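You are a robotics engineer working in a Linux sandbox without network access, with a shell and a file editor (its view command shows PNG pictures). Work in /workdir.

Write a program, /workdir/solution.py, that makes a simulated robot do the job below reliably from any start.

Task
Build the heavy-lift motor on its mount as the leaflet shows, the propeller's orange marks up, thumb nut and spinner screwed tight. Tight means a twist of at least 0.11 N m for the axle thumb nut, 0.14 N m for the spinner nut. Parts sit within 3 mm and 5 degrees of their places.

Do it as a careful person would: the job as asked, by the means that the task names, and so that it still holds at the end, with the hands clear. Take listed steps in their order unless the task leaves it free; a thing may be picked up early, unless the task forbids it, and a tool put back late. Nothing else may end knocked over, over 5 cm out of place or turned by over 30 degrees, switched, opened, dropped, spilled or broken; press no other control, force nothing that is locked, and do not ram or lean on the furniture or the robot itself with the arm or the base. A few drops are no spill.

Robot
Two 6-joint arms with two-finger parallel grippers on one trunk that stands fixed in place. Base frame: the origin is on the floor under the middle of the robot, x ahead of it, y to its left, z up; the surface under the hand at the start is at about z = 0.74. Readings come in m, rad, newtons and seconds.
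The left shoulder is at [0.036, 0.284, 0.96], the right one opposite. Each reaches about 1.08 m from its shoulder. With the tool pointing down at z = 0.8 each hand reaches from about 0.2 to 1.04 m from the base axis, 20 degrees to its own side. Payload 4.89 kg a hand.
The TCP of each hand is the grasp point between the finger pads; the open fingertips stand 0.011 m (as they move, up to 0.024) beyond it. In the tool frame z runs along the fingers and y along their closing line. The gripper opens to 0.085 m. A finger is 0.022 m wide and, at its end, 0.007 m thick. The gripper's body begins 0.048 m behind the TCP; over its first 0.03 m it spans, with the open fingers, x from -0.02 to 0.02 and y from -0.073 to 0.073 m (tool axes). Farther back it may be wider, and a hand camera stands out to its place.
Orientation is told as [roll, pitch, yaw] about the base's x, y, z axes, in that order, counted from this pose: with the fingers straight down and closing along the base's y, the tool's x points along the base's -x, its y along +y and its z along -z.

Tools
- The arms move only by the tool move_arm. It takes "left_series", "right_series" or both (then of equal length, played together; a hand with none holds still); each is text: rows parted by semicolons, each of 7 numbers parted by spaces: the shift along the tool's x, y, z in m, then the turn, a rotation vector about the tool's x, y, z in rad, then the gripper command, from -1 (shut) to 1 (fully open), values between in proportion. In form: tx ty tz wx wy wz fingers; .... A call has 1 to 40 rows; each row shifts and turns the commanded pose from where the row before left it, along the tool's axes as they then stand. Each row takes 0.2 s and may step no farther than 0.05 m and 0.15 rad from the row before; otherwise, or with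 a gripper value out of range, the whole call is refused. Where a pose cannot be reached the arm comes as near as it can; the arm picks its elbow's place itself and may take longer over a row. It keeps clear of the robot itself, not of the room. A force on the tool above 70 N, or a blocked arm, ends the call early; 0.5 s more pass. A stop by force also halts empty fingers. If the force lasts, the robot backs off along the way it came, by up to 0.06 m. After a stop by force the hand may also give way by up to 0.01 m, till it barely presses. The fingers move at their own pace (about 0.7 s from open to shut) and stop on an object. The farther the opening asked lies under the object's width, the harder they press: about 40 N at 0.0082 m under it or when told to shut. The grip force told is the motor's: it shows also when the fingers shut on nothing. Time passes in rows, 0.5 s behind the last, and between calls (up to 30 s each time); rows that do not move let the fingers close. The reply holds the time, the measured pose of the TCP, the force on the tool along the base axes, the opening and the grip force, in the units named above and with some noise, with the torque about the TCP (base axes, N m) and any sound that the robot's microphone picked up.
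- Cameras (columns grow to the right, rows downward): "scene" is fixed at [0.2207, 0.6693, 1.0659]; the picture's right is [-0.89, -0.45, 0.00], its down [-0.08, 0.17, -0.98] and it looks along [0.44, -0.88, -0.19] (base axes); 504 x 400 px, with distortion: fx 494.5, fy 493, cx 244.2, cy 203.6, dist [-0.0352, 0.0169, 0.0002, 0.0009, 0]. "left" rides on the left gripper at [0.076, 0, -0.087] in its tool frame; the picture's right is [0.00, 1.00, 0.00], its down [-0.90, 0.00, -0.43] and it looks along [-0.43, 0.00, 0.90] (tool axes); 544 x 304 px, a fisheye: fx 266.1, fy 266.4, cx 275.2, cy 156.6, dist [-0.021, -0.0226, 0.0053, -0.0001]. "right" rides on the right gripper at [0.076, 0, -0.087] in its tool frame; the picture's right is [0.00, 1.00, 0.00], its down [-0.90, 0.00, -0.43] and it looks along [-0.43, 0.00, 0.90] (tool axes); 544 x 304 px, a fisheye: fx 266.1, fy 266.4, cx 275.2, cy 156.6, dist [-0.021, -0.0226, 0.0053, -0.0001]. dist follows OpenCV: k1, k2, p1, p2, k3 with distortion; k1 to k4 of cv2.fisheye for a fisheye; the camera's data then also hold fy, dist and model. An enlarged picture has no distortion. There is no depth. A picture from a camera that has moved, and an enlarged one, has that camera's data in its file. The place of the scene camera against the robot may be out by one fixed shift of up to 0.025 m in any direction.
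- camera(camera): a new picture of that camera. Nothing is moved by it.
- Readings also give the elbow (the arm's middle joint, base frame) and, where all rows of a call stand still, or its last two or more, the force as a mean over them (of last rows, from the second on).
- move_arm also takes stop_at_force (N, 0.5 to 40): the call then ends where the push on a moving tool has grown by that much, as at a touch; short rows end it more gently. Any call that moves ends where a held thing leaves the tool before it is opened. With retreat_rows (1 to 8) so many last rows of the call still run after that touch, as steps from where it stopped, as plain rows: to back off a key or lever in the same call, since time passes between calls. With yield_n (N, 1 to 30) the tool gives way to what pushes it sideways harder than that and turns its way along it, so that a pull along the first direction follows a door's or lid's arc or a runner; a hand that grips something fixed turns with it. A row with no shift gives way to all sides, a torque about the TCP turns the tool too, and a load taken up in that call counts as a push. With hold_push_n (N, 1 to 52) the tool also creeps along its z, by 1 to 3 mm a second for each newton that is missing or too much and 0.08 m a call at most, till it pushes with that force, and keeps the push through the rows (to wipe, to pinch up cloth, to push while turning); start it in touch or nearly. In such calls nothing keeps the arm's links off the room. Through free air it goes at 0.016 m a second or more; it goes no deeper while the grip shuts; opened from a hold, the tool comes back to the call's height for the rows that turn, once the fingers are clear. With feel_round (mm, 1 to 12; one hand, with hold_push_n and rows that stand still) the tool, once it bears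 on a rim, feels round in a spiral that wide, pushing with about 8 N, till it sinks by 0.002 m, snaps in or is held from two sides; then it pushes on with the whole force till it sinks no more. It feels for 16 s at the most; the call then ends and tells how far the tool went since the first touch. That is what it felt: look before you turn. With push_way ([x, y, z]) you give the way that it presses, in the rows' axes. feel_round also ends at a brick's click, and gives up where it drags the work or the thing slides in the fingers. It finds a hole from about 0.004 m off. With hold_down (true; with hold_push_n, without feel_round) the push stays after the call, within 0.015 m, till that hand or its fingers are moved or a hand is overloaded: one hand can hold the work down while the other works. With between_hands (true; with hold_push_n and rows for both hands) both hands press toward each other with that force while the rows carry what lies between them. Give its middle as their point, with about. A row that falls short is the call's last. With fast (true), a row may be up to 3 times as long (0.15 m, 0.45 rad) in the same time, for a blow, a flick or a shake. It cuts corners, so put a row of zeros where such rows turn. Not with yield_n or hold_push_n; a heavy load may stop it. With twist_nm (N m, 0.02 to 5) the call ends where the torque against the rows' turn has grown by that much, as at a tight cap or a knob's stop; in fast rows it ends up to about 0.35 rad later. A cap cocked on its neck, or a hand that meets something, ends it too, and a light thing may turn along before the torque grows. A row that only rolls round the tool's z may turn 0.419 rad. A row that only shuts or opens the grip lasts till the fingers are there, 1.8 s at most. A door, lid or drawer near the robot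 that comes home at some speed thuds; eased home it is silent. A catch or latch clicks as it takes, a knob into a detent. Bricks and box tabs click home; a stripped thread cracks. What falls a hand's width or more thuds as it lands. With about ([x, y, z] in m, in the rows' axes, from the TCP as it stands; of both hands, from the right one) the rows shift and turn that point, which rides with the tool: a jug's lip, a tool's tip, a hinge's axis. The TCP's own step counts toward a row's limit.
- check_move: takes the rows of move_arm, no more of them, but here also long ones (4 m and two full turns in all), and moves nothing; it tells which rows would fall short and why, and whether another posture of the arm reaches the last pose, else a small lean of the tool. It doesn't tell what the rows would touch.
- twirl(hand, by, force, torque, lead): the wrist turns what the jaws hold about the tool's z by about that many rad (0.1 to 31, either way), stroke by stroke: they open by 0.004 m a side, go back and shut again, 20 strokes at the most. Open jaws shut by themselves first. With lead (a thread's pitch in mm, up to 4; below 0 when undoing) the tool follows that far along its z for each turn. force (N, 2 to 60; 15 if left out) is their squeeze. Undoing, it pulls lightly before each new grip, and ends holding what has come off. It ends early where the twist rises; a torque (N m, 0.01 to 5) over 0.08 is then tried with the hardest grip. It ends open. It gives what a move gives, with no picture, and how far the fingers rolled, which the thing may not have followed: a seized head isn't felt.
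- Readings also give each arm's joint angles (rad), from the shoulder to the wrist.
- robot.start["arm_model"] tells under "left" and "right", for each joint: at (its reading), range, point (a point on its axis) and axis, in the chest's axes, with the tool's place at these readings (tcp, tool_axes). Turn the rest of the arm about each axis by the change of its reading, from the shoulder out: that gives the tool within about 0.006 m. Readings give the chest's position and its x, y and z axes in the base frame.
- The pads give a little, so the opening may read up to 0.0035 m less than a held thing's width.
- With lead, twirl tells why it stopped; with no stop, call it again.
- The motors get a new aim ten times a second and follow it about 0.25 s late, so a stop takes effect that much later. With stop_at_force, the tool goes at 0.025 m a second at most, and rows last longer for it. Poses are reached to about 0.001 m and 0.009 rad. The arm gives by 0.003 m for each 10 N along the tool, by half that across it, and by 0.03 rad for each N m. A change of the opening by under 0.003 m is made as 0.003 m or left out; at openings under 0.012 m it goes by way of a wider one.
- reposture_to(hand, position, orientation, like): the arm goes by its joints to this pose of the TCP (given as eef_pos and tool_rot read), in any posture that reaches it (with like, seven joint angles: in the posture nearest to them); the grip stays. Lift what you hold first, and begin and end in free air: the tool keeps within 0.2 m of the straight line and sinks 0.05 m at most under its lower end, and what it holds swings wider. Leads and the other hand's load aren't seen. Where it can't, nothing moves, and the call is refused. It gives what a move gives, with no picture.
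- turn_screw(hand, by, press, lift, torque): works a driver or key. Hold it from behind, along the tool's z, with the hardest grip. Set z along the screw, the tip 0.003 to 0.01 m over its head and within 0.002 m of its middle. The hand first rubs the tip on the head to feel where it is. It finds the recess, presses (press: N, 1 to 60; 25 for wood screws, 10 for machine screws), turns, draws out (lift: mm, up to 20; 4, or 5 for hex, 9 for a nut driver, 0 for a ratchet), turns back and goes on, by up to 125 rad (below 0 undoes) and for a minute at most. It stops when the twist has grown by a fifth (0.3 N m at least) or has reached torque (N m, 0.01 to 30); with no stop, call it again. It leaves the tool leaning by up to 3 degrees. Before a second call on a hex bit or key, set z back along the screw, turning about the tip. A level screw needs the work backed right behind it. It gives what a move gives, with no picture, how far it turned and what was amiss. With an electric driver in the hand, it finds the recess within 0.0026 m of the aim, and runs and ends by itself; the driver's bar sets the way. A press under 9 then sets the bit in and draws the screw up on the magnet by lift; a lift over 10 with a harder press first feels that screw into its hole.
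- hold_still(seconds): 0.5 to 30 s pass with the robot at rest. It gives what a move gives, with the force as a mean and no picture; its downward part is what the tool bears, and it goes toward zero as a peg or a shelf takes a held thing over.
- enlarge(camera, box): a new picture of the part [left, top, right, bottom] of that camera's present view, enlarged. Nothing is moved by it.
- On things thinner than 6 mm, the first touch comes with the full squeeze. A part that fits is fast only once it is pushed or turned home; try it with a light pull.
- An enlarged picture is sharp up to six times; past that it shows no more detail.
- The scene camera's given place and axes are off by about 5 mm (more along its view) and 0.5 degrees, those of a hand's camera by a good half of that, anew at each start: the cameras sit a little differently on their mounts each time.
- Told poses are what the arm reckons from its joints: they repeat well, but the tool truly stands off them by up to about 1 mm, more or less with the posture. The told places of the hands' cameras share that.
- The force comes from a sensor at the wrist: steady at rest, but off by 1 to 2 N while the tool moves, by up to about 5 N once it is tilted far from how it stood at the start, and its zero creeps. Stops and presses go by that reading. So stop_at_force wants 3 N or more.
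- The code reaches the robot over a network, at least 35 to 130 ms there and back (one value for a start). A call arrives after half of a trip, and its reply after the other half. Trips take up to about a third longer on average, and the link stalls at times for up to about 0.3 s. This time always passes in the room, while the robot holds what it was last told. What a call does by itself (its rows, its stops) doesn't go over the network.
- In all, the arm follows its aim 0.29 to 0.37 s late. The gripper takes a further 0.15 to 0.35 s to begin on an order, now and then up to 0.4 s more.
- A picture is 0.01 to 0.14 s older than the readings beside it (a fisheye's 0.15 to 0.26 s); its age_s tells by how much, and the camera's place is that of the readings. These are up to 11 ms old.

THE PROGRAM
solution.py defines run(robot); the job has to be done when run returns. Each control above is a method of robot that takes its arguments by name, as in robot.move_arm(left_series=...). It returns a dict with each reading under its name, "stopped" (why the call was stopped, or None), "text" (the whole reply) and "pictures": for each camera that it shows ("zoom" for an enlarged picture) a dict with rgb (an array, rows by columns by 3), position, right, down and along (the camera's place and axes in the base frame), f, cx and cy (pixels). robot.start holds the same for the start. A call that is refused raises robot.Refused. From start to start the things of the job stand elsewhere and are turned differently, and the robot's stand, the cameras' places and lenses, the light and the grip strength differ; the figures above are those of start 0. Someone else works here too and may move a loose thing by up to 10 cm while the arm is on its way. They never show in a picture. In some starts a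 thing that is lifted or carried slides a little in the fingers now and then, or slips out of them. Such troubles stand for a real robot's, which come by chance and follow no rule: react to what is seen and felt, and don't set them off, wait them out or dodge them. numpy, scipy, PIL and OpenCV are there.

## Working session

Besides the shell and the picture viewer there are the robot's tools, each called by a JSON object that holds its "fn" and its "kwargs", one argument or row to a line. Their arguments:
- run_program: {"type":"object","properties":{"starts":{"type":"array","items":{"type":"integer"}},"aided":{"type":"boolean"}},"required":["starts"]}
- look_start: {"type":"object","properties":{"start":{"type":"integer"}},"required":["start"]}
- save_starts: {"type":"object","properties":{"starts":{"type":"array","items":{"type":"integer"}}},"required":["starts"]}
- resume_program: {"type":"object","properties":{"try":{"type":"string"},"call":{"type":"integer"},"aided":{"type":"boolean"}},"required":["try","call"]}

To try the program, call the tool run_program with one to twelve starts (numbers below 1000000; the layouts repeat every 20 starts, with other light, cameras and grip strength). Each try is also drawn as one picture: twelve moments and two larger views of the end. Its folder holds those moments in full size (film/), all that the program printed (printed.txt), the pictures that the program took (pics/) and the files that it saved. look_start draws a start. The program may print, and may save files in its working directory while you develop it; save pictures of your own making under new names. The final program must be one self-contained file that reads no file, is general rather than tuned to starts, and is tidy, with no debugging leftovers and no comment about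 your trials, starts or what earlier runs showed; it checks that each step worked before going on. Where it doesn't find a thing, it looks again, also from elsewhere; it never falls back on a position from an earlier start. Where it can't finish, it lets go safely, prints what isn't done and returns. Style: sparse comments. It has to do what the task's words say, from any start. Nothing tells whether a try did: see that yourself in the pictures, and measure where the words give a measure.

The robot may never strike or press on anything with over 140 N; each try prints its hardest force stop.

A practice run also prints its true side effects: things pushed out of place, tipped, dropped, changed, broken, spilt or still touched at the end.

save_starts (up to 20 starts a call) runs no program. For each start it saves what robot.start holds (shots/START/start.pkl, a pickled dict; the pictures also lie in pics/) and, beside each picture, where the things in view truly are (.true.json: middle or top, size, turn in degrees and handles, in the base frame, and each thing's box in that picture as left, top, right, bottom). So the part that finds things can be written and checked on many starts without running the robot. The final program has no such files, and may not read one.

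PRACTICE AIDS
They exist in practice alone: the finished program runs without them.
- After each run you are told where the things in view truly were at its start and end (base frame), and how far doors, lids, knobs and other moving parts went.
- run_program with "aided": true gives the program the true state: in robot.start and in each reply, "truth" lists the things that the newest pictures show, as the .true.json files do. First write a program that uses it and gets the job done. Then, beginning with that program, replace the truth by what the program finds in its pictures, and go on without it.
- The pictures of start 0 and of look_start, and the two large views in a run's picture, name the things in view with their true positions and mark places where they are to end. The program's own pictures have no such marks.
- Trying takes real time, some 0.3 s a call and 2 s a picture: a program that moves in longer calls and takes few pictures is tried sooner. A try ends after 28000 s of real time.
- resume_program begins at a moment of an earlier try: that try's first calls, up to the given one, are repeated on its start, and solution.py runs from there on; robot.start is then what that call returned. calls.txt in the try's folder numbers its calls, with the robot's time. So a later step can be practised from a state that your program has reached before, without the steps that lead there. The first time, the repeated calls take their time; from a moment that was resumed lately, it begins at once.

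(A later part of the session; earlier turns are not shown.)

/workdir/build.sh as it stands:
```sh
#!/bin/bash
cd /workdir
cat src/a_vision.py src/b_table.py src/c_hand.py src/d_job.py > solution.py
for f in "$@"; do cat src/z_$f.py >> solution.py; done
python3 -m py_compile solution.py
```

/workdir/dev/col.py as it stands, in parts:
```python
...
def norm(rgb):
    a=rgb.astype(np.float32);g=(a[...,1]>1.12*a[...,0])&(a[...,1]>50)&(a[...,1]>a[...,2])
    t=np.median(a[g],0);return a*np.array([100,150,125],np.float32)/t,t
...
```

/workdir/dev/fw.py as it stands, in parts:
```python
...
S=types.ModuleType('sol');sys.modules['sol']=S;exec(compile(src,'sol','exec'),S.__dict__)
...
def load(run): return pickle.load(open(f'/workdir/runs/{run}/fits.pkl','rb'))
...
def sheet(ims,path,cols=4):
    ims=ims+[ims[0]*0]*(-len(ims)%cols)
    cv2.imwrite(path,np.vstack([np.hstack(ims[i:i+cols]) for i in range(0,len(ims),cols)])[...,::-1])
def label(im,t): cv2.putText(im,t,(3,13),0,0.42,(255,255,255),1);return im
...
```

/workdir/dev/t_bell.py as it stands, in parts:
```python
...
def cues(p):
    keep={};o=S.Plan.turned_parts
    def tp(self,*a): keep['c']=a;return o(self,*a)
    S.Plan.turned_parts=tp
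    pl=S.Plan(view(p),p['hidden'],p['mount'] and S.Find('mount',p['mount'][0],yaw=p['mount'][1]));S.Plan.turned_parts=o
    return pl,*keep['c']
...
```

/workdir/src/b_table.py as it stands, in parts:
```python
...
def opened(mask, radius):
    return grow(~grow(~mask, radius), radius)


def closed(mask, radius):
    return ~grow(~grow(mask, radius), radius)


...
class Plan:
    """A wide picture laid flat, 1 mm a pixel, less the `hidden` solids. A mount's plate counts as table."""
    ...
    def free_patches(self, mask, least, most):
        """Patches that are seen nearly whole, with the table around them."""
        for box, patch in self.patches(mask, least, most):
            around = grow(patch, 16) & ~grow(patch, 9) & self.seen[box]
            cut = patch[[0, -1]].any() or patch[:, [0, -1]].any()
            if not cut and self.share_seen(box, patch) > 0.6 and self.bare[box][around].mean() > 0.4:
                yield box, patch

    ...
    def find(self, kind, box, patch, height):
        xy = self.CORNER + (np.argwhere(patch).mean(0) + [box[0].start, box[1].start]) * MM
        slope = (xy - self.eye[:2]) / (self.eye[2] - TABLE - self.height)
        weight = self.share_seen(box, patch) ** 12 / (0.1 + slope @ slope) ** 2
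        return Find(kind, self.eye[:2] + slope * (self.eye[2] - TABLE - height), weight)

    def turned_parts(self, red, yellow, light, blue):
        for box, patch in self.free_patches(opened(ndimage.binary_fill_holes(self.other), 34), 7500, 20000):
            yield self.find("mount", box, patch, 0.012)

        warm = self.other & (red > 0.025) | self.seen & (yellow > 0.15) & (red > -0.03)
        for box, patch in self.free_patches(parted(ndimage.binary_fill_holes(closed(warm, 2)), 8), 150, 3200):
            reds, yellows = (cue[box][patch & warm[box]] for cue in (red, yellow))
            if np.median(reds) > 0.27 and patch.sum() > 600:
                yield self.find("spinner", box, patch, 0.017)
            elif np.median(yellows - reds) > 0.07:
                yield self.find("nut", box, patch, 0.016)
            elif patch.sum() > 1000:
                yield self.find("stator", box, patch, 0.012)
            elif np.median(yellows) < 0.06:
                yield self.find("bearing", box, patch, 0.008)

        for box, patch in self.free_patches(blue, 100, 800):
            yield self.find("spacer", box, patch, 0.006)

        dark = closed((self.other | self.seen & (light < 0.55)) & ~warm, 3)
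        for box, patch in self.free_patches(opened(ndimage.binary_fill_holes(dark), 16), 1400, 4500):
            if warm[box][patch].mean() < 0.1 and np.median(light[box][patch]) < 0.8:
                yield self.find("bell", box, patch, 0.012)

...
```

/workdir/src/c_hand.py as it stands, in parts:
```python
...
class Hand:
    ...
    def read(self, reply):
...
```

```bash
cd /workdir; sed -n 290,560p src/d_job.py
```

```text
            view = hand.zoom(pose.place(UP * shape.height / 2), shape.radius + 0.012)
            pose = fit([view], shape, pose, play((2, 2, 0), (0, 0, 0.05)), reach=4)
            held = pose.match > 0.25 and np.linalg.norm(pose.foot[:2] - hand.position[:2]) < 0.003
        if held:
            hand.load = Load(hand, step, pose, grip)
        else:
            hand.set_gap(step.width + SPARE)
        return held

    def set_down(self, hand):
        """Stands the held part on a free spot; a propeller with its marks down is stood on a tip, to topple over."""
        load, points = hand.load, self.table.obstacles()
        boxes, places = hand.boxes(hand.gap + 0.02, load.grip.pitch), []
        reach = np.vstack([load.points, box_corners(hand_boxes(hand.gap))])
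        back = 0.1 if load.grip.pitch > 1.2 else 0.0
        spots = grid(np.arange(0.44, 0.74, 0.04), hand.sign * np.arange(-0.16, 0.38, 0.04))
        for xy, yaw in product(spots, (-2.0, -1.6, -1.2, -0.8, 0.8, 1.2, 1.6, 2.0)):
            angles = np.array([0, load.grip.pitch, yaw])
            axes = tool_axes(angles)
            position = np.r_[xy, TABLE - (reach @ axes[2]).min()]
            line = [position - out * axes[:, 2] for out in (0, back + 0.07)]
            if hand.ceiling(xy) > 1 and all(hand.reaches(place, angles) for place in line):
                ground = Plan.sample(self.table.ground, xy + circle(24)[:, :2] * 0.08).mean()
                score = min(room(points, boxes, position, angles), 0.08) + 0.1 * ground
                places.append((score - 0.03 * np.linalg.norm(xy - hand.aim[:2]), position, angles))
        _, position, angles = max(places, key=lambda place: place[0])
        self.travel(hand, position + 0.025 * UP, angles)
        if not hand.move(position - 0.002 * UP, step=0.002, stop_at_force=5):
            hand.go(hand.aim + MM * UP)
        pose = load.carried_by(hand)
        self.table.loose.append(Find(load.step.kind, pose.place(UP * load.step.shape.height / 2)[:2], 5, pose.yaw))
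        hand.release()
        if back:
            hand.go(hand.aim - back * hand.axes[:, 2], step=0.008)
        self.straighten(hand)

    def fetch(self, step):
        """Returns a hand that holds the part upright; one that lies or is hemmed in is first stood in the open."""
        for _ in range(10):
            find = self.search(step)
            self.swing_blades_off(find)
            near = self.call_to(find.xy)
            self.look_over(near, find.xy)
            if find not in self.table.loose:
                continue
            pose, points = self.locate(near, find), self.table.obstacles(but=find)
            ways = [grip for hand in self.hands if pose for grip in grips(hand, step, pose, points, find.misses)]
            grip = min(ways, key=lambda grip: grip.cost + 8 * (grip.hand is not near), default=None)
            note("grip", step.name, pose and round(pose.tilt, 2), grip and (grip.hand is near, grip.angles.round(2), round(grip.pitch, 2), grip.direct, round(grip.cost, 1)))
            find.misses.append(grip.angles if grip else np.full(3, np.inf))
            if grip and self.grasp(self.call_up(grip.hand), step, pose, grip):
                self.table.forget(find)
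                if grip.direct:
                    return grip.hand
                self.set_down(grip.hand)
        raise DeadEnd(f"the {step.name} could not be taken up")

    # Putting it on

    def has_slid(self, hand):
        shape, pose = hand.load.step.shape, hand.load.carried_by(hand)
        view = hand.zoom(pose.place(UP * shape.height / 2), shape.radius + 0.016)
        seen = fit([view], shape, pose, np.c_[view.axes[:, :2].T * 0.003, np.zeros((2, 3))], reach=7)
        return seen.match < 0.15 or abs((seen.foot - pose.foot) @ view.axes[:, 1]) > 1.4 * MM

    def lower(self, hand, step, wary):
        """Threads the held part on the axle until it bears, and lets go of it."""
        top = TABLE + self.table.top()
        turn = wrap(self.table.mount.yaw + np.pi / 2 - hand.load.carried_by(hand).yaw, np.pi)
        yaw = hand.aim_angles[2] + turn if step is PROPELLER else 0.0
        self.travel(hand, np.r_[hand.axle, top + 0.022 + step.hang], down(wrap(yaw)))
        if wary and self.has_slid(hand):
            raise Trouble(f"the {step.name} has slid in the fingers")
        offset = hand.position - hand.load.carried_by(hand).foot
        start, aside = np.r_[hand.axle, top + 0.007] + offset, np.zeros(3)
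        for attempt in range(10):
            hand.settle(start + aside, step=0.01)
            unloaded = hand.force
            hand.move(np.r_[hand.aim[:2], TABLE + step.seat - 0.004 + offset[2]], step=0.002,
                      stop_at_force=4 if step.lead else 6)
            over = hand.position[2] - offset[2] - TABLE - step.seat
            note("lowered", step.name, round(over / MM, 1))
            if over < (0.014 if step.lead else 0.007) or not hand.holds(step.width):
                hand.release()
                return
            push = (hand.force - unloaded) * (1, 1, 0)
            if np.linalg.norm(push) > 2:
                aside += MM * unit(push)
            else:
                aside = MM * np.sqrt(attempt + 1) * heading(2.4 * attempt)
            hand.go(hand.aim + 0.005 * UP, step=0.002)
            start[2] = hand.aim[2]
        raise Trouble(f"the {step.name} catches on the axle")

    def is_on(self, step, yaw=0.0):
        """Looks whether a part is on the axle: home, or on its thread."""
        hand = self.call_up(self.working)
        self.table.loose = [find for find in self.table.loose if not find.base]
        part = self.table.built[step.name] = Find(step.kind, hand.axle, base=step.seat + 0.003 * bool(step.lead))
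        if step is PROPELLER:
            part.yaw = self.blade_yaw(hand) or 0.0
        views = self.two_views(hand, part, yaw, 0.022)
        pose = fit(views, step.shape, Pose(part.foot, rot(UP * part.yaw)), play((2, 2, 5), (0.03, 0.03, 0.1)), reach=5)
        over = pose.foot[2] - TABLE - step.seat
        off = pose.place(UP * step.waist)[:2] - hand.axle
        upright = pose.match > 0.48 and pose.tilt < (0.12 if step.lead else 0.087) and np.linalg.norm(off) < 0.0025
        note("is_on", step.name, "match %.2f tilt %.3f over %.1f" % (pose.match, pose.tilt, over / MM), off / MM)
        if upright and -0.0025 < over < (0.009 if step.lead else 0.0025):
            part.base = step.seat + over * bool(step.lead)
            return True
        del self.table.built[step.name]
        pose = find_pose(views, step.shape, part.foot + 0.008 * UP, part.yaw)
        bottom = pose.place(step.shape.points)[:, 2].min() - TABLE
        note("astray", step.name, "match %.2f tilt %.3f bottom %.1f" % (pose.match, pose.tilt, bottom / MM), (pose.foot[:2] - hand.axle) / MM)
        if pose.match > 0.58 and bottom > step.seat - 0.003:
            self.table.loose.append(Find(step.kind, pose.place(UP * step.shape.height / 2)[:2], 10, pose.yaw, bottom))
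        return False

    def take_hold(self, hand, step, yaw):
        """Grips a part that is on the axle."""
        self.travel(hand, np.r_[hand.axle, TABLE + self.table.top() + 0.035], down(yaw), step.width + SPARE)
        hand.settle(np.r_[hand.axle, hand.aim[2]])
        hand.go(np.r_[hand.aim[:2], TABLE + self.table.built[step.name].base + step.hang], step=0.005, stop_at_force=6)
        hand.set_gap(step.width - PINCH)
        if not hand.holds(step.width):
            raise Trouble(f"the fingers missed the {step.name} on the axle")

    # The propeller's blades

    def blade_yaw(self, hand):
        self.hover(hand, hand.axle, 0.97, 0.0)
        plan = Plan(hand.look(), hand.solids(), height=PROPELLER.seat + PROPELLER.waist)
        return plan.blade_yaw(plan.other, hand.axle, 0.07)

    def turn_blades(self, goal, leeway):
        hand, propeller = self.call_up(self.working), self.table.built[PROPELLER.name]
        for _ in range(4):
            yaw = self.blade_yaw(hand)
            note("blades", yaw, goal)
            if yaw is None:
                break
            propeller.yaw, turn = yaw, wrap(goal - yaw, np.pi)
            if abs(turn) < leeway:
                return
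            self.take_hold(hand, PROPELLER, wrap(yaw + turn / 2, np.pi) - turn / 2)
            hand.go(angles=hand.aim_angles + down(turn), rest=3)
            hand.release()
            propeller.yaw = goal
        raise Trouble("the propeller could not be turned")

    def swing_blades_off(self, find):
        propeller = self.table.built.get(PROPELLER.name)
        if propeller and not find.base:
            along, across = abs(turned(find.xy - propeller.xy, -propeller.yaw))
            if along < BLADE + 0.04 and across < min(0.06 + 0.03 * len(find.misses), along):
                self.turn_blades(np.arctan2(*(find.xy - propeller.xy)[::-1]) + np.pi / 2, 0.3)

    # Screwing

    def hold_bell(self, hand):
        """Grips the bell's rim from the side, under the blades, so that it can't spin."""
        angles = np.array([0, -1.1, 0])
        way = tool_axes(angles)[:, 2]
        position = np.r_[hand.axle, TABLE + 0.065] - 0.008 * way
        for pose in ((np.r_[hand.axle + (-0.2, 0.2 * hand.sign), 1.0], angles / 2),
                     (position - 0.09 * way + 0.06 * UP, angles), (position - 0.07 * way, angles)):
            hand.go(*pose, gap=FULL_GAP, rest=0)
            hand.way_out.append(pose)
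        hand.go(position, step=0.005, stop_at_force=8)
        hand.set_gap(SHUT)
        if not hand.holds(2 * SHAPES["bell"].radius):
            raise Trouble("the fingers missed the rotor bell")

    def screw(self, step):
        hand, holder = self.working, self.other(self.working)
        if step.kind == "spinner":
            self.turn_blades(np.pi / 2, 0.25)
        self.take_hold(hand, step, 0.0)
        if step.kind == "spinner":
            self.hold_bell(holder)
        for _ in range(3):
            hand.twirl(by=31, force=15, torque=1.5 * step.twist, lead=step.lead)
            if hand.stopped:
                break
        tight = hand.meets_twist(step.width, 1.25 * step.twist)
        note("twist", step.name, tight, 1)
        hand.release()
        holder.release()
        if not (self.is_on(step) and self.table.built[step.name].base < step.seat + 0.0025 and tight):
            raise Trouble(f"the {step.name} is not screwed tight")

    # The whole

    def clear(self):
        """Puts down what is held, and takes the hands away."""
        for hand in sorted(self.hands, key=lambda hand: -len(hand.way_out)):
            if hand.load and hand.holds(hand.load.step.width):
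                self.set_down(hand)
            lost = hand.load
            hand.release()
            if lost:
                self.look_over(hand, hand.position[:2])
            self.park(hand)

    def persist(self, action, tries):
        for attempt in range(tries):
            try:
                if attempt:
                    self.clear()
                return action(attempt)
            except (Trouble, self.robot.Refused) as trouble:
                note("TROUBLE", trouble)
                if attempt == tries - 1:
                    raise

    def prepare(self, attempt):
        self.survey(WIDER_SURVEY if attempt % 2 else SURVEY)
        mount = self.table.mount
        if not mount or not self.table.leaflet and not attempt:
            raise Trouble("the mount or the leaflet was not found")
        for hand in self.hands:
            self.calibrate(self.call_up(hand))
        mount.yaw = self.look_over(self.working, mount.xy + (0.03, 0)).plate_yaw(mount.xy)
        self.table.measured = True

    def build(self, step, attempt):
        if not (attempt and self.is_on(step)):
            self.lower(self.fetch(step), step, wary=attempt < 5)
            if not (self.is_on(step) or self.is_on(step, 1.4)):
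                raise Trouble(f"the {step.name} is not in its place")
        if step.lead:
            self.screw(step)

    def do_all(self):
        self.persist(self.prepare, 3)
        for step in STEPS:
            self.persist(partial(self.build, step), 15)
            self.done.append(step.name)
        self.persist(lambda _: self.turn_blades(self.table.mount.yaw + np.pi / 2, 0.045), 2)


def note(*words):
    pass


def run(robot):
    job = Job(robot)
    try:
        job.do_all()
        print("The motor is built.")
    except Exception as trouble:
        undone = [step.name for step in STEPS if step.name not in job.done]
        print(f"Stopped: {trouble}. Not done: {', '.join(undone) or 'lining up the propeller'}.")
    try:
        job.persist(lambda _: job.clear(), 2)
    except (Trouble, robot.Refused) as trouble:
        print(f"The hands are not clear: {trouble}.")
```

```bash
cd /workdir; cat dev/t_bell.py; cat dev/t_table.py; cat src/z_dbg.py; ls runs | tail -30
```

```text
import sys,pickle; sys.path.insert(0,'/workdir/dev')
from fw import *
def cues(p):
    keep={};o=S.Plan.turned_parts
    def tp(self,*a): keep['c']=a;return o(self,*a)
    S.Plan.turned_parts=tp
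    pl=S.Plan(view(p),p['hidden'],p['mount'] and S.Find('mount',p['mount'][0],yaw=p['mount'][1]));S.Plan.turned_parts=o
    return pl,*keep['c']
if __name__=='__main__':
  ims=[]
  for run,ns,xy in (('034_start4',(245,275),(0.85,0.19)),('034_start13',(285,325),(0.79,-0.26)),('034_start6',(0,14),(0.424,-0.24))):
    for p in [p for p in pickle.load(open(f'/workdir/runs/{run}/plans.pkl','rb')) if ns[0]<p['n']<ns[1]]:
        pl,red,yellow,light,blue=cues(p)
        c=((np.array(xy)-S.Plan.CORNER)*1000).astype(int);b=np.s_[c[0]-70:c[0]+130,c[1]-100:c[1]+100]
        if pl.seen[c[0],c[1]]:
            l=(light[b]*120).clip(0,255);im=np.dstack([l*pl.seen[b],np.where(pl.bare[b],l*1.3,l),l+90*(light[b]<0.55)]).clip(0,255).astype(np.uint8)
            ims.append(label(im,run[9:]+':'+str(p['n'])+(' FOUND' if any(f.kind=='bell' and np.linalg.norm(f.xy-xy)<0.03 for f in pl.finds) else '')))
  sheet(ims[:24],'/workdir/dev/out.png',6)
from t_plan import *
for n in range(20):
    T=[t for t in truth(n) if t[0]!='leaflet'];PP=[]
    for side,pic,pos,axes in survey(n):
        PP.append(Plan(View(pic,np.zeros(6),table_gain(pic)),solids(pos,axes,0)))
    tb=Table();tb.mount=max([f for p in PP for f in p.finds if f.kind=='mount'],key=lambda f:f.weight);tb.note(PP)
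    out=[]
    for f in tb.loose:
        d=[np.linalg.norm(t[1]-f.xy)+(t[0]!=f.kind) for t in T];i=int(np.argmin(d))
        if d[i]>0.008: out.append((f.kind,f.xy.round(3),round(f.weight,1),round(d[i],3)))
        elif f.kind=='propeller': out.append(round(wrap(np.degrees(f.yaw)-T[i][2],180)))
    print(n,len(tb.loose),len(T),out,"edge %.3f"%(find_side_edge(PP)-tb.mount.xy[1]),(tb.mount.xy-load('mounts.pkl')[n]).round(3))


import pickle, sys, time, traceback, os
np.set_printoptions(precision=4, suppress=True, linewidth=250)
_log = open("log.txt", "w", buffering=1)
_fits, _plans, _state = [], [], {"truth": None, "n": 0, "t": 0}
_run, _fit, _find_pose, _plan_init, _do_all = run, fit, find_pose, Plan.__init__, Job.do_all


def note(*words):
    print("#", *[str(w)[:140].replace("array", "").replace("np.float64", "") for w in words], file=_log)


def _who():
    names = [f.name for f in traceback.extract_stack()[:-2] if f.name not in ("run", "do_all", "send", "move", "go", "call", "<module>", "_run_code", "build", "persist", "travel", "hover")]
    return ">".join(names[-2:])


class Spy:
    def __init__(self, robot):
        self.robot, self.start, self.Refused = robot, robot.start, robot.Refused
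        self.seen = {}

    def __getattr__(self, name):
        def call(**k):
            r = getattr(self.robot, name)(**k)
            _state["n"] += 1
            side = k.get("hand") or k.get("camera") or ("left" if "left_series" in k else "right")
            line = f"{_state['n']} {name[:5]} {side[0]} {_who()}"
            if name not in ("camera", "enlarge", "check_move"):
                g = lambda key: r[f"{side}_{key}"]
                line += f" t{r['time']} {g('eef_pos')} {g('tool_rot')} F{g('force')} T{g('torque')[2]} gap {g('finger_gap')} {g('grip_force')}"
                if r["stopped"]:
                    line += " STOP " + r["stopped"].replace("the force on the tool changed by as much as was asked; the commanded pose now lies on the row's line, as far along as the tool got", "touch")
                extra = [l for l in r["text"].split("\n") if not l.startswith(("time", "left", "right", "chest", "stopped"))]
                if extra:
                    line += " ++ " + " | ".join(extra)
            elif r.get("truth"):
                _state["truth"] = r["truth"]
                for t in r["truth"]:
                    key = (t["name"], tuple(t["centre"]), t["tilt"])
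                    if key not in self.seen and t["name"] != "leaflet":
                        self.seen[key] = 1
                        line += f" <{t['name'].split()[-1]} {t['centre']} z{t['foot_top_z']} y{t['yaw']} tilt {t['tilt']}>"
            print(line.replace(", ", ","), file=_log)
            return r
        return call


def _keep(views, shape, out, **more):
    kind = [k for k in SHAPES if SHAPES[k] is shape][0]
    pack = lambda v: dict(picture={**v.picture, "rgb": cv2.imencode(".jpg", v.picture["rgb"], [1, 96])[1]}, eye=v.eye, axes=v.axes, gain=v.gain)
    _fits.append(dict(n=_state["n"], who=more.pop("who"), kind=kind, views=[pack(v) for v in views], truth=_state["truth"], out=(out.foot, out.axes, out.match), **more))
    return kind


def fit(views, shape, pose, freedom, reach=0):
    out = _fit(views, shape, pose, freedom, reach)
    who = _who()
    if shape is not SHAPES["mount"] and "fitted" not in who:
        kind = _keep(views, shape, out, who=who, start=(pose.foot, pose.axes), freedom=freedom, reach=reach)
        note("fit", kind, who.split(">")[-1], "moved", ((out.foot - pose.foot) / MM).round(1), "at", out.foot, "tilt %.1f match %.2f" % (np.degrees(out.tilt), out.match))
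    return out


def find_pose(views, shape, spot, yaw):
    out = _find_pose(views, shape, spot, yaw)
    kind = _keep(views, shape, out, who=_who() + ">pose", spot=spot, yaw=yaw)
    note("pose", kind, "moved", ((out.place(UP * shape.height / 2) - spot) / MM).round(1)[:2], "at", out.foot, "tilt %.1f match %.2f" % (np.degrees(out.tilt), out.match))
    return out


def _init(self, view, hidden, mount=None, height=0.006):
    _plan_init(self, view, hidden, mount, height)
    _plans.append(dict(n=_state["n"], picture=view.picture, eye=view.eye, axes=view.axes, gain=view.gain, hidden=[np.float32(h) for h in hidden], truth=_state["truth"],
                       mount=mount and (mount.xy, mount.yaw), height=height))
    if height < 0.01:
        note("finds", *[f"{f.kind[:4]}{f.xy.round(3)}" for f in self.finds])


def _all(self):
    try:
        _do_all(self)
    except Exception:
        traceback.print_exc(file=_log)
        raise


Plan.__init__, Job.do_all = _init, _all


def run(robot):
    t = time.time()
    try:
        _run(Spy(robot))
    except Exception:
        traceback.print_exc(file=_log)
        print([l.strip()[-90:] for l in traceback.format_exc().split('\n') if 'solution' in l][-2:], traceback.format_exc().split('\n')[-2])
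    finally:
        pickle.dump(_fits, open("fits.pkl", "wb"))
        pickle.dump(_plans, open("plans.pkl", "wb"))
        note("real time", time.time() - t)
029_start65
030_start65
031_start65
032_start76
032_start77
032_start78
032_start79
032_start80
032_start81
032_start82
032_start83
032_start84
032_start85
032_start86
032_start95
033_start81
033_start87
033_start88
033_start89
033_start90
033_start91
033_start92
033_start93
033_start94
033_start95
034_start13
034_start17
034_start4
034_start6
034_start8
```

```bash
cd /workdir; ./build.sh; cat > dev/t_bell2.py <<'E'
import sys,pickle; sys.path.insert(0,'/workdir/dev')
from t_bell import *
from scipy import ndimage
def bells(pl,red,yellow,light,lim,rad=16,cl=3):
    warm = pl.other & (red > 0.025) | pl.seen & (yellow > 0.15) & (red > -0.03)
    dark = S.closed((pl.other & (light<lim) | pl.seen & (light < 0.55)) & ~warm, cl)
    out=[]
    for box, patch in pl.free_patches(S.opened(ndimage.binary_fill_holes(dark), rad), 1400, 4500):
        if warm[box][patch].mean() < 0.1 and np.median(light[box][patch]) < 0.8:
            out.append(pl.find("bell", box, patch, 0.012))
    return out
lims=(9,1.0,0.9,0.8,0.7,0.55)
for run,ns,xy in (('034_start4',(245,275),(0.85,0.19)),('034_start13',(285,325),(0.79,-0.26)),('034_start6',(0,14),(0.424,-0.24))):
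    for p in [p for p in pickle.load(open(f'/workdir/runs/{run}/plans.pkl','rb')) if ns[0]<p['n']<ns[1]]:
        pl,red,yellow,light,blue=cues(p)
        c=((np.array(xy)-S.Plan.CORNER)*1000).astype(int)
        row=[]
        for lim in lims:
            b=bells(pl,red,yellow,light,lim)
            good=[round(np.linalg.norm(f.xy-xy)*1000) for f in b if np.linalg.norm(f.xy-xy)<0.03]
            row.append(f"{good}+{len(b)-len(good)}")
        print(run,p['n'],pl.seen[c[0],c[1]],*row)
E
python3 dev/t_bell2.py
```

```text
034_start4 253 True []+0 [6]+0 [5]+0 [0]+0 [5]+0 [6]+0
034_start4 256 False []+0 []+0 []+0 []+0 []+0 []+0
034_start4 258 True []+0 [9]+0 [5]+0 [1]+0 [1]+0 [1]+0
034_start4 260 False []+0 []+0 []+0 []+0 []+0 []+0
034_start4 262 True []+0 [11]+0 [8]+0 [8]+0 [8]+0 [7]+0
034_start4 266 False []+0 []+0 []+0 []+0 []+0 []+0
034_start4 268 False []+0 []+0 []+0 []+0 []+0 []+0
034_start4 270 True []+0 [9]+0 [8]+0 [8]+0 [8]+0 [7]+0
034_start4 272 False []+0 []+0 []+0 []+0 []+0 []+0
034_start4 274 True []+0 [5]+0 [5]+0 [4]+0 [4]+0 [7]+0
034_start13 291 True []+0 [10]+0 [10]+0 [10]+0 [9]+0 [9]+0
034_start13 294 False []+0 []+0 []+0 []+0 []+0 []+0
034_start13 300 False []+0 []+0 []+0 []+0 []+0 []+0
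034_start13 306 False []+0 []+0 []+0 []+0 []+0 []+0
034_start13 313 True []+0 [14]+0 [13]+0 [13]+0 [2]+0 [1]+0
034_start13 315 False []+0 []+0 []+0 []+0 []+0 []+0
034_start13 317 True []+0 [12]+1 [8]+1 [8]+1 [7]+1 [8]+0
034_start13 319 False []+1 []+1 []+1 []+1 []+0 []+0
034_start13 323 False []+0 []+0 []+1 []+1 []+1 []+0
034_start6 4 True [4]+0 [4]+0 [5]+0 [6]+0 [6]+0 [7]+0
034_start6 6 True [6]+0 [6]+0 [6]+0 [6]+0 [6]+0 []+0
034_start6 8 True [10]+0 [12]+0 [12]+0 [12]+0 [12]+0 []+0
034_start6 10 False []+0 []+0 []+0 []+0 []+0 []+0
034_start6 12 False []+0 []+0 []+0 []+0 []+0 []+0
```

```bash
cd /workdir; cat > dev/t_bell3.py <<'E'
import sys,pickle,glob; sys.path.insert(0,'/workdir/dev')
from t_bell import *
from scipy import ndimage
def bells(pl,red,yellow,light,lim,rad=16,cl=3):
    warm = pl.other & (red > 0.025) | pl.seen & (yellow > 0.15) & (red > -0.03)
    dark = S.closed((pl.other & (light<lim) | pl.seen & (light < 0.55)) & ~warm, cl)
    out=[]
    for box, patch in pl.free_patches(S.opened(ndimage.binary_fill_holes(dark), rad), 1400, 4500):
        if warm[box][patch].mean() < 0.1 and np.median(light[box][patch]) < 0.8:
            out.append(pl.find("bell", box, patch, 0.012))
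    return out
lims=(9,1.0,0.9,0.8)
tot=np.zeros((len(lims),2),int)
for f in sorted(glob.glob('/workdir/runs/03[23]_*/plans.pkl'))[int(sys.argv[1])::2]:
    t=np.zeros_like(tot)
    for p in pickle.load(open(f,'rb')):
        if p['height']>0.01 or not p['truth']: continue
        tr=[np.array(x['centre'][:2]) for x in p['truth'] if 'bell' in x['name']]
        pl,red,yellow,light,blue=cues(p)
        for i,lim in enumerate(lims):
            for b in bells(pl,red,yellow,light,lim):
                t[i,0 if tr and np.linalg.norm(b.xy-tr[0])<0.025 else 1]+=1
    tot+=t
    print(f.split('/')[-2],*t,flush=True)
print(tot)
E
(timeout 560 python3 dev/t_bell3.py 0 > /tmp/b0.txt 2>&1 &  timeout 560 python3 dev/t_bell3.py 1 > /tmp/b1.txt 2>&1; wait); cat /tmp/b0.txt /tmp/b1.txt
```

```text
032_start76 [9 0] [9 0] [9 0] [9 0]
032_start78 [8 0] [9 0] [9 0] [9 3]
032_start80 [12  0] [12  0] [12  1] [12  2]
032_start83 [7 0] [8 0] [8 2] [9 3]
032_start85 [9 0] [9 0] [9 0] [9 1]
033_start81 [15  1] [15  1] [15  2] [15  2]
033_start88 [5 0] [6 1] [5 1] [5 4]
033_start90 [8 0] [8 0] [9 0] [9 4]
033_start92 [15  0] [19  2] [19  3] [19  5]
033_start94 [8 1] [8 1] [8 2] [6 5]
[[ 96   2]
 [103   5]
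 [103  11]
 [102  29]]
032_start77 [8 0] [8 0] [8 2] [8 1]
032_start79 [7 0] [7 0] [7 1] [7 0]
032_start82 [8 0] [8 4] [8 3] [7 3]
032_start84 [11  0] [12  0] [12  0] [11  2]
032_start86 [4 0] [4 0] [4 0] [4 1]
033_start87 [12  0] [12  0] [12  1] [12  3]
033_start89 [14  0] [14  0] [13  0] [14  1]
033_start91 [8 0] [9 0] [9 0] [9 3]
033_start93 [15  1] [15  1] [15  3] [15  4]
033_start95 [17  1] [20  2] [21  2] [24  3]
[[104   2]
 [109   7]
 [109  12]
 [111  21]]
```

```bash
cd /workdir; cat > dev/t_bell4.py <<'E'
import sys,pickle,glob; sys.path.insert(0,'/workdir/dev')
from t_bell import *
from scipy import ndimage
def bells(pl,red,yellow,light,lim,rad=16,cl=3):
    warm = pl.other & (red > 0.025) | pl.seen & (yellow > 0.15) & (red > -0.03)
    dark = S.closed((pl.other & (light<lim) | pl.seen & (light < 0.55)) & ~warm, cl)
    out=[]
    for box, patch in pl.free_patches(S.opened(ndimage.binary_fill_holes(dark), rad), 1400, 4500):
        if warm[box][patch].mean() < 0.1 and np.median(light[box][patch]) < 0.8:
            out.append((pl.find("bell", box, patch, 0.012),np.median(light[box][patch]),np.percentile(light[box][patch],25),patch.sum()))
    return out
ims=[];good=[]
for r in ('032_start82','033_start92','033_start95','033_start88','033_start81','033_start94','033_start93'):
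    for p in pickle.load(open(f'/workdir/runs/{r}/plans.pkl','rb')):
        if p['height']>0.01 or not p['truth']: continue
        tr=[np.array(x['centre'][:2]) for x in p['truth'] if 'bell' in x['name']]
        pl,red,yellow,light,blue=cues(p)
        for b,m,q,a in bells(pl,red,yellow,light,1.0):
            if tr and np.linalg.norm(b.xy-tr[0])<0.025: good.append((m,q,a)); continue
            print(r,p['n'],b.xy.round(3),round(b.weight,1),'med %.2f q %.2f'%(m,q),a,tr)
            c=((b.xy-S.Plan.CORNER)*1000).astype(int).clip(100,(760,1460));bx=np.s_[c[0]-100:c[0]+100,c[1]-100:c[1]+100]
            l=(light[bx]*120).clip(0,255);im=np.dstack([l*pl.seen[bx],np.where(pl.bare[bx],l*1.3,l),l+90*(light[bx]<0.55)]).clip(0,255).astype(np.uint8)
            ims.append(label(im,r[9:]+':'+str(p['n'])))
print(np.percentile(good,[0,5,50,95,100],axis=0))
sheet(ims[:24],'/workdir/dev/out.png',6)
E
timeout 560 python3 dev/t_bell4.py
```

```text
032_start82 4 [ 0.644 -0.165] 0.0 med 0.39 q 0.36 2024 [array([0.687, 0.013])]
032_start82 6 [0.848 0.536] 0.0 med 0.56 q 0.53 3924 [array([0.687, 0.013])]
032_start82 8 [ 0.632 -0.119] 1.8 med 0.39 q 0.36 4192 [array([0.687, 0.013])]
032_start82 72 [0.751 0.556] 0.0 med 0.63 q 0.41 2309 [array([0.687, 0.013])]
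033_start92 268 [0.419 0.596] 0.0 med 0.52 q 0.50 1945 [array([ 0.802, -0.002])]
033_start92 359 [0.42  0.597] 0.0 med 0.51 q 0.50 2125 [array([ 0.625, -0.08 ])]
033_start95 339 [ 0.853 -0.602] 0.0 med 0.76 q 0.73 1664 [array([0.625, 0.069])]
033_start95 448 [ 1.045 -0.469] 0.0 med 0.80 q 0.69 1949 [array([0.625, 0.069])]
033_start88 4 [ 0.275 -0.13 ] 0.4 med 0.76 q 0.68 2810 [array([ 0.62 , -0.108])]
033_start81 6 [ 0.639 -0.163] 0.0 med 0.55 q 0.36 3519 [array([0.748, 0.016])]
033_start94 131 [0.95  0.604] 0.0 med 0.58 q 0.57 1479 [array([ 0.508, -0.257])]
033_start93 6 [0.865 0.547] 0.0 med 0.52 q 0.51 2702 [array([ 0.46 , -0.199])]
[[   0.2031    0.1253 1875.    ]
 [   0.2482    0.1642 2249.    ]
 [   0.328     0.2082 3189.    ]
 [   0.518     0.4124 4134.    ]
 [   0.7526    0.5813 4260.    ]]
```

View /workdir/dev/out.png

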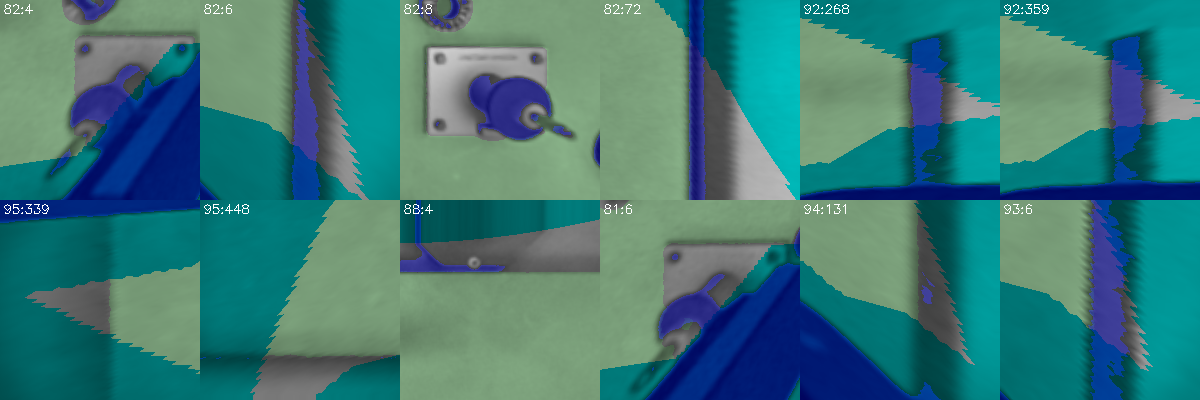

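```bash
cd /workdir; python3 - <<'E'
p='src/b_table.py';s=open(p).read()
s=s.replace("dark = closed((self.other | self.seen & (light < 0.55)) & ~warm, 3)","dark = closed((self.other & (light < 1) | self.seen & (light < 0.55)) & ~warm, 3)")
s=s.replace("np.median(light[box][patch]) < 0.8:","np.percentile(light[box][patch], 25) < 0.48:")
open(p,'w').write(s)
E
./build.sh; cd dev; python3 t_table.py; python3 - <<'E'
import sys,pickle; sys.path.insert(0,'/workdir/dev')
from t_bell import *
for run,ns,xy in (('034_start4',(245,275),(0.85,0.19)),('034_start13',(285,325),(0.79,-0.26)),('034_start6',(0,14),(0.424,-0.24))):
    for p in [p for p in pickle.load(open(f'/workdir/runs/{run}/plans.pkl','rb')) if ns[0]<p['n']<ns[1]]:
        pl,*_=cues(p)
        c=((np.array(xy)-S.Plan.CORNER)*1000).astype(int)
        print(run,p['n'],pl.seen[c[0],c[1]],[(f.xy.round(3),round(f.weight,1)) for f in pl.finds if f.kind=='bell'])
E
```

```text
0 8 8 [-1, ('bell', array([0.6 , 0.12]), np.float64(0.9), np.float64(0.008))] edge -0.684 [-0. -0.]
1 8 8 [('propeller', array([ 0.82, -0.37]), np.float64(3.1), np.float64(0.01))] edge -0.691 [-0. -0.]
2 8 8 [-1, ('nut', array([ 0.41, -0.04]), np.float64(4.0), np.float64(0.01))] edge -0.675 [ 0. -0.]
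3 8 8 [-1, ('bell', array([ 0.77, -0.28]), np.float64(1.1), np.float64(0.012))] edge -0.681 [-0.  0.]
4 8 8 [-1] edge -0.674 [0. 0.]
5 8 8 [-1] edge -0.669 [-0.  0.]
6 8 8 [-1] edge -0.689 [-0. -0.]
7 8 8 [0] edge -0.681 [0. 0.]
8 8 8 [-1] edge -0.680 [-0. -0.]
9 8 8 [-1] edge -0.669 [-0. -0.]
10 8 8 [-1] edge -0.691 [-0. -0.]
11 8 8 [-1] edge -0.678 [-0. -0.]
12 8 8 [-1] edge -0.663 [ 0. -0.]
13 8 8 [-1] edge -0.664 [-0. -0.]
14 8 8 [-1] edge -0.658 [-0. -0.]
15 8 8 [-1] edge -0.681 [ 0. -0.]
16 8 8 [-1, ('bearing', array([ 0.83, -0.15]), np.float64(2.3), np.float64(0.009))] edge -0.676 [-0. -0.]
17 8 8 [-1] edge -0.667 [ 0. -0.]
18 8 8 [-1] edge -0.658 [0. 0.]
19 8 8 [-1] edge -0.682 [ 0. -0.]
034_start4 253 True [(array([0.856, 0.191]), np.float64(2.9))]
034_start4 256 False []
034_start4 258 True [(array([0.859, 0.193]), np.float64(1.3))]
034_start4 260 False []
034_start4 262 True [(array([0.86 , 0.194]), np.float64(1.2))]
034_start4 266 False []
034_start4 268 False []
034_start4 270 True [(array([0.858, 0.187]), np.float64(0.1))]
034_start4 272 False []
034_start4 274 True [(array([0.855, 0.191]), np.float64(6.2))]
034_start13 291 True [(array([ 0.796, -0.268]), np.float64(23.6))]
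034_start13 294 False []
034_start13 300 False []
034_start13 306 False []
034_start13 313 True [(array([ 0.799, -0.271]), np.float64(2.0))]
034_start13 315 False []
034_start13 317 True [(array([ 0.797, -0.27 ]), np.float64(1.7))]
034_start13 319 False []
034_start13 323 False []
034_start6 4 True [(array([ 0.423, -0.244]), np.float64(0.8))]
034_start6 6 True [(array([ 0.423, -0.246]), np.float64(36.7))]
034_start6 8 True [(array([ 0.431, -0.25 ]), np.float64(1.1))]
034_start6 10 False []
034_start6 12 False []
```

```bash
cd /workdir; ./build.sh dbg
```

```text
(no output)
```

{"fn": "run_program", "kwargs": {
  "starts": [68,69,70,71,72,73,74,96,97,98,99,88],
  "aided": true
}}

```text
start 68: the program ran to its end; ended at 806 s after 297 calls; force stops 0; side effects: none; picture: runs/035_start68/film.png
truly, at the start (base frame, m): wound stator middle [0.742, -0.167, 0.747], turned 34.0 degrees; ball bearing middle [0.643, 0.218, 0.744], turned -18.0 degrees; bearing spacer middle [0.851, 0.186, 0.745], turned -5.0 degrees; ball bearing middle [0.833, -0.086, 0.744], turned -92.0 degrees; rotor bell middle [0.62, -0.108, 0.769], turned 170.0 degrees; two-blade propeller middle [0.739, -0.401, 0.744], turned 179.0 degrees; axle thumb nut middle [0.879, 0.104, 0.753], turned -169.0 degrees; spinner nut middle [0.63, -0.198, 0.758], turned 71.0 degrees
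truly, at the end (base frame, m): wound stator middle [0.725, -0.03, 0.8], turned 34.0 degrees; rotor bell middle [0.725, -0.03, 0.822], turned 169.0 degrees; two-blade propeller middle [0.725, -0.03, 0.841], turned 91.0 degrees; axle thumb nut middle [0.725, -0.03, 0.851], turned -180.0 degrees; spinner nut middle [0.725, -0.03, 0.864], turned 71.0 degrees
The motor is built.

start 69: the program ran to its end; ended at 775 s after 283 calls; force stops 0; side effects: none; picture: runs/035_start69/film.png
truly, at the start (base frame, m): wound stator middle [0.766, 0.005, 0.747], turned 117.0 degrees; ball bearing middle [0.607, 0.038, 0.744], turned -6.0 degrees; bearing spacer middle [0.551, 0.197, 0.745], turned 160.0 degrees; ball bearing middle [0.604, -0.016, 0.744], turned 121.0 degrees; rotor bell middle [0.598, -0.15, 0.769], turned 90.0 degrees; two-blade propeller middle [0.685, -0.351, 0.744], turned -99.0 degrees; axle thumb nut middle [0.708, -0.126, 0.753], turned -80.0 degrees; spinner nut middle [0.804, -0.104, 0.758], turned -62.0 degrees
truly, at the end (base frame, m): wound stator middle [0.675, -0.03, 0.8], turned 126.0 degrees; ball bearing middle [0.675, -0.03, 0.812], turned -7.0 degrees; bearing spacer middle [0.675, -0.03, 0.821], turned 160.0 degrees; ball bearing middle [0.675, -0.03, 0.83], turned 119.0 degrees; rotor bell middle [0.676, -0.03, 0.822], turned 90.0 degrees; two-blade propeller middle [0.676, -0.029, 0.841], turned -90.0 degrees; axle thumb nut middle [0.675, -0.03, 0.851], turned -175.0 degrees; spinner nut middle [0.676, -0.03, 0.864], turned -61.0 degrees
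The motor is built.

start 70: the program ran to its end; ended at 816 s after 307 calls; force stops 0; side effects: none; picture: runs/035_start70/film.png
truly, at the start (base frame, m): wound stator middle [0.433, 0.18, 0.747], turned -157.0 degrees; ball bearing middle [0.76, 0.22, 0.744], turned -82.0 degrees; bearing spacer middle [0.524, -0.097, 0.745], turned -170.0 degrees; ball bearing middle [0.545, 0.293, 0.744], turned 73.0 degrees; rotor bell middle [0.733, -0.144, 0.769], turned -7.0 degrees; two-blade propeller middle [0.741, -0.334, 0.744], turned -111.0 degrees; axle thumb nut middle [0.624, 0.081, 0.753], turned 91.0 degrees; spinner nut middle [0.571, -0.161, 0.758], turned -120.0 degrees
truly, at the end (base frame, m): wound stator middle [0.625, -0.03, 0.8], turned -157.0 degrees; rotor bell middle [0.625, -0.03, 0.822], turned -7.0 degrees; two-blade propeller middle [0.626, -0.03, 0.841], turned -90.0 degrees; axle thumb nut middle [0.625, -0.03, 0.851], turned 86.0 degrees; spinner nut middle [0.625, -0.03, 0.864], turned -117.0 degrees
The motor is built.

start 71: the program ran to its end; ended at 850 s after 313 calls; force stops 0; side effects: none; picture: runs/035_start71/film.png
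truly, at the start (base frame, m): wound stator middle [0.619, 0.235, 0.747], turned -101.0 degrees; ball bearing middle [0.528, 0.141, 0.744], turned 9.0 degrees; bearing spacer middle [0.695, -0.004, 0.745], turned -29.0 degrees; ball bearing middle [0.749, 0.062, 0.744], turned -16.0 degrees; rotor bell middle [0.559, -0.078, 0.769], turned -18.0 degrees; two-blade propeller middle [0.674, -0.173, 0.744], turned 78.0 degrees; axle thumb nut middle [0.577, 0.138, 0.753], turned -105.0 degrees; spinner nut middle [0.54, 0.068, 0.758], turned 121.0 degrees
truly, at the end (base frame, m): wound stator middle [0.625, 0.02, 0.8], turned -101.0 degrees; rotor bell middle [0.625, 0.02, 0.822], turned -16.0 degrees; two-blade propeller middle [0.624, 0.02, 0.841], turned 93.0 degrees; spinner nut middle [0.625, 0.02, 0.863], turned -127.0 degrees
The motor is built.

start 72: the program ran to its end; ended at 766 s after 292 calls; force stops 0; side effects: none; picture: runs/035_start72/film.png
truly, at the start (base frame, m): wound stator middle [0.627, -0.236, 0.747], turned -90.0 degrees; ball bearing middle [0.579, 0.101, 0.744], turned -32.0 degrees; bearing spacer middle [0.682, 0.014, 0.745], turned 14.0 degrees; ball bearing middle [0.666, 0.185, 0.744], turned 92.0 degrees; rotor bell middle [0.689, 0.085, 0.769], turned -170.0 degrees; two-blade propeller middle [0.636, -0.404, 0.744], turned -29.0 degrees; axle thumb nut middle [0.754, 0.071, 0.753], turned 100.0 degrees; spinner nut middle [0.739, -0.268, 0.758], turned 82.0 degrees; leaflet middle [0.921, -0.059, 0.873], turned -92.0 degrees
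truly, at the end (base frame, m): wound stator middle [0.625, -0.08, 0.8], turned -90.0 degrees; rotor bell middle [0.625, -0.08, 0.822], turned -171.0 degrees; two-blade propeller middle [0.625, -0.08, 0.841], turned -90.0 degrees; axle thumb nut middle [0.625, -0.08, 0.851], turned 91.0 degrees; spinner nut middle [0.625, -0.08, 0.864], turned 85.0 degrees
The motor is built.

start 73: the program ran to its end; ended at 750 s after 283 calls; force stops 0; side effects: none; picture: runs/035_start73/film.png
truly, at the start (base frame, m): wound stator middle [0.543, -0.021, 0.747], turned 35.0 degrees; ball bearing middle [0.706, 0.087, 0.744], turned -160.0 degrees; bearing spacer middle [0.473, 0.031, 0.745], turned 3.0 degrees; ball bearing middle [0.632, 0.103, 0.744], turned 33.0 degrees; rotor bell middle [0.46, -0.199, 0.769], turned -101.0 degrees; two-blade propeller middle [0.657, -0.252, 0.744], turned -147.0 degrees; axle thumb nut middle [0.668, 0.164, 0.753], turned -170.0 degrees; spinner nut middle [0.784, -0.435, 0.758], turned -63.0 degrees
truly, at the end (base frame, m): wound stator middle [0.625, -0.13, 0.8], turned 35.0 degrees; rotor bell middle [0.625, -0.13, 0.822], turned -101.0 degrees; two-blade propeller middle [0.625, -0.131, 0.841], turned -91.0 degrees; axle thumb nut middle [0.625, -0.13, 0.851], turned -177.0 degrees; spinner nut middle [0.625, -0.13, 0.864], turned -61.0 degrees
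The motor is built.

start 74: the program ran to its end; ended at 789 s after 299 calls; force stops 0; side effects: none; picture: runs/035_start74/film.png
truly, at the start (base frame, m): wound stator middle [0.659, -0.176, 0.747], turned -89.0 degrees; ball bearing middle [0.602, -0.005, 0.744], turned -127.0 degrees; bearing spacer middle [0.7, -0.005, 0.745], turned 85.0 degrees; ball bearing middle [0.659, 0.184, 0.744], turned -23.0 degrees; rotor bell middle [0.508, -0.257, 0.769], turned 14.0 degrees; two-blade propeller middle [0.678, -0.457, 0.744], turned 129.0 degrees; axle thumb nut middle [0.764, -0.038, 0.753], turned 66.0 degrees; spinner nut middle [0.753, -0.245, 0.758], turned -87.0 degrees; leaflet middle [0.968, -0.121, 0.873], turned -87.0 degrees
truly, at the end (base frame, m): wound stator middle [0.675, -0.08, 0.8], turned -169.0 degrees; ball bearing middle [0.675, -0.08, 0.83], turned -122.0 degrees; bearing spacer middle [0.675, -0.08, 0.821], turned 173.0 degrees; ball bearing middle [0.675, -0.08, 0.812], turned -21.0 degrees; rotor bell middle [0.675, -0.08, 0.822], turned 4.0 degrees; two-blade propeller middle [0.675, -0.08, 0.841], turned 91.0 degrees; axle thumb nut middle [0.675, -0.08, 0.851], turned 54.0 degrees; spinner nut middle [0.675, -0.08, 0.864], turned -94.0 degrees
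The motor is built.

start 96: the program ran to its end; ended at 830 s after 325 calls; force stops 0; side effects: none; picture: runs/035_start96/film.png
truly, at the start (base frame, m): wound stator middle [0.6, 0.28, 0.747], turned 156.0 degrees; ball bearing middle [0.746, 0.092, 0.744], turned -133.0 degrees; bearing spacer middle [0.736, 0.169, 0.745], turned -5.0 degrees; ball bearing middle [0.841, -0.144, 0.744], turned -108.0 degrees; rotor bell middle [0.654, -0.263, 0.769], turned -167.0 degrees; two-blade propeller middle [0.731, -0.079, 0.744], turned -98.0 degrees; axle thumb nut middle [0.776, 0.27, 0.753], turned 9.0 degrees; spinner nut middle [0.548, 0.02, 0.758], turned 5.0 degrees
truly, at the end (base frame, m): wound stator middle [0.675, 0.02, 0.8], turned 155.0 degrees; rotor bell middle [0.675, 0.02, 0.822], turned -174.0 degrees; two-blade propeller middle [0.675, 0.02, 0.841], turned -87.0 degrees; spinner nut middle [0.675, 0.02, 0.864], turned -2.0 degrees
The motor is built.

start 97: the program ran to its end; ended at 877 s after 317 calls; force stops 0; side effects: none; picture: runs/035_start97/film.png
truly, at the start (base frame, m): wound stator middle [0.828, -0.186, 0.747], turned 20.0 degrees; ball bearing middle [0.821, 0.199, 0.744], turned -56.0 degrees; bearing spacer middle [0.711, 0.055, 0.745], turned 45.0 degrees; ball bearing middle [0.571, -0.064, 0.744], turned -49.0 degrees; rotor bell middle [0.745, -0.283, 0.769], turned 85.0 degrees; two-blade propeller middle [0.724, -0.466, 0.744], turned 163.0 degrees; axle thumb nut middle [0.667, 0.07, 0.753], turned 37.0 degrees; spinner nut middle [0.697, -0.172, 0.758], turned -145.0 degrees
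truly, at the end (base frame, m): wound stator middle [0.725, -0.08, 0.8], turned 20.0 degrees; rotor bell middle [0.725, -0.08, 0.822], turned 86.0 degrees; two-blade propeller middle [0.725, -0.08, 0.841], turned 90.0 degrees; axle thumb nut middle [0.725, -0.08, 0.851], turned 23.0 degrees; spinner nut middle [0.725, -0.08, 0.864], turned 139.0 degrees
The motor is built.

start 98: the program ran to its end; ended at 765 s after 298 calls; force stops 0; side effects: none; picture: runs/035_start98/film.png
truly, at the start (base frame, m): wound stator middle [0.582, -0.004, 0.747], turned 102.0 degrees; ball bearing middle [0.436, 0.118, 0.744], turned -48.0 degrees; bearing spacer middle [0.828, -0.07, 0.745], turned -33.0 degrees; ball bearing middle [0.706, 0.235, 0.744], turned 8.0 degrees; rotor bell middle [0.624, -0.179, 0.769], turned -5.0 degrees; two-blade propeller middle [0.569, -0.466, 0.744], turned 1.0 degrees; axle thumb nut middle [0.692, -0.235, 0.753], turned 139.0 degrees; spinner nut middle [0.798, -0.156, 0.758], turned 168.0 degrees; leaflet middle [0.958, -0.015, 0.873], turned -90.0 degrees
truly, at the end (base frame, m): wound stator middle [0.675, -0.08, 0.8], turned 102.0 degrees; ball bearing middle [0.675, -0.08, 0.812], turned -47.0 degrees; bearing spacer middle [0.675, -0.08, 0.821], turned -33.0 degrees; ball bearing middle [0.675, -0.08, 0.83], turned 9.0 degrees; rotor bell middle [0.676, -0.08, 0.822], turned -26.0 degrees; two-blade propeller middle [0.675, -0.08, 0.841], turned 90.0 degrees; axle thumb nut middle [0.675, -0.08, 0.851], turned 124.0 degrees; spinner nut middle [0.676, -0.08, 0.864], turned 131.0 degrees
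The motor is built.

start 99: the program ran to its end; ended at 815 s after 311 calls; force stops 0; side effects: none; picture: runs/035_start99/film.png
truly, at the start (base frame, m): wound stator middle [0.725, 0.179, 0.747], turned 155.0 degrees; ball bearing middle [0.683, 0.348, 0.744], turned 169.0 degrees; bearing spacer middle [0.513, 0.142, 0.745], turned 92.0 degrees; ball bearing middle [0.469, 0.217, 0.744], turned 166.0 degrees; rotor bell middle [0.511, -0.055, 0.769], turned 54.0 degrees; two-blade propeller middle [0.687, -0.356, 0.744], turned 57.0 degrees; axle thumb nut middle [0.699, 0.259, 0.753], turned 16.0 degrees; spinner nut middle [0.617, 0.111, 0.758], turned -59.0 degrees
truly, at the end (base frame, m): wound stator middle [0.675, 0.02, 0.8], turned 158.0 degrees; rotor bell middle [0.675, 0.02, 0.822], turned 45.0 degrees; two-blade propeller middle [0.675, 0.02, 0.841], turned 90.0 degrees; spinner nut middle [0.675, 0.02, 0.864], turned -16.0 degrees
The motor is built.

start 88: the program ran to its end; ended at 775 s after 293 calls; force stops 0; side effects: none; picture: runs/035_start88/film.png
truly, at the start (base frame, m): wound stator middle [0.742, -0.167, 0.747], turned 34.0 degrees; ball bearing middle [0.643, 0.218, 0.744], turned -18.0 degrees; bearing spacer middle [0.851, 0.186, 0.745], turned -5.0 degrees; ball bearing middle [0.833, -0.086, 0.744], turned -92.0 degrees; rotor bell middle [0.62, -0.108, 0.769], turned 170.0 degrees; two-blade propeller middle [0.739, -0.401, 0.744], turned 179.0 degrees; axle thumb nut middle [0.879, 0.104, 0.753], turned -169.0 degrees; spinner nut middle [0.63, -0.198, 0.758], turned 71.0 degrees
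truly, at the end (base frame, m): wound stator middle [0.725, -0.03, 0.8], turned 34.0 degrees; rotor bell middle [0.725, -0.03, 0.822], turned 171.0 degrees; two-blade propeller middle [0.725, -0.03, 0.841], turned 90.0 degrees; axle thumb nut middle [0.725, -0.03, 0.851], turned -179.0 degrees; spinner nut middle [0.725, -0.03, 0.863], turned 73.0 degrees
The motor is built.
```

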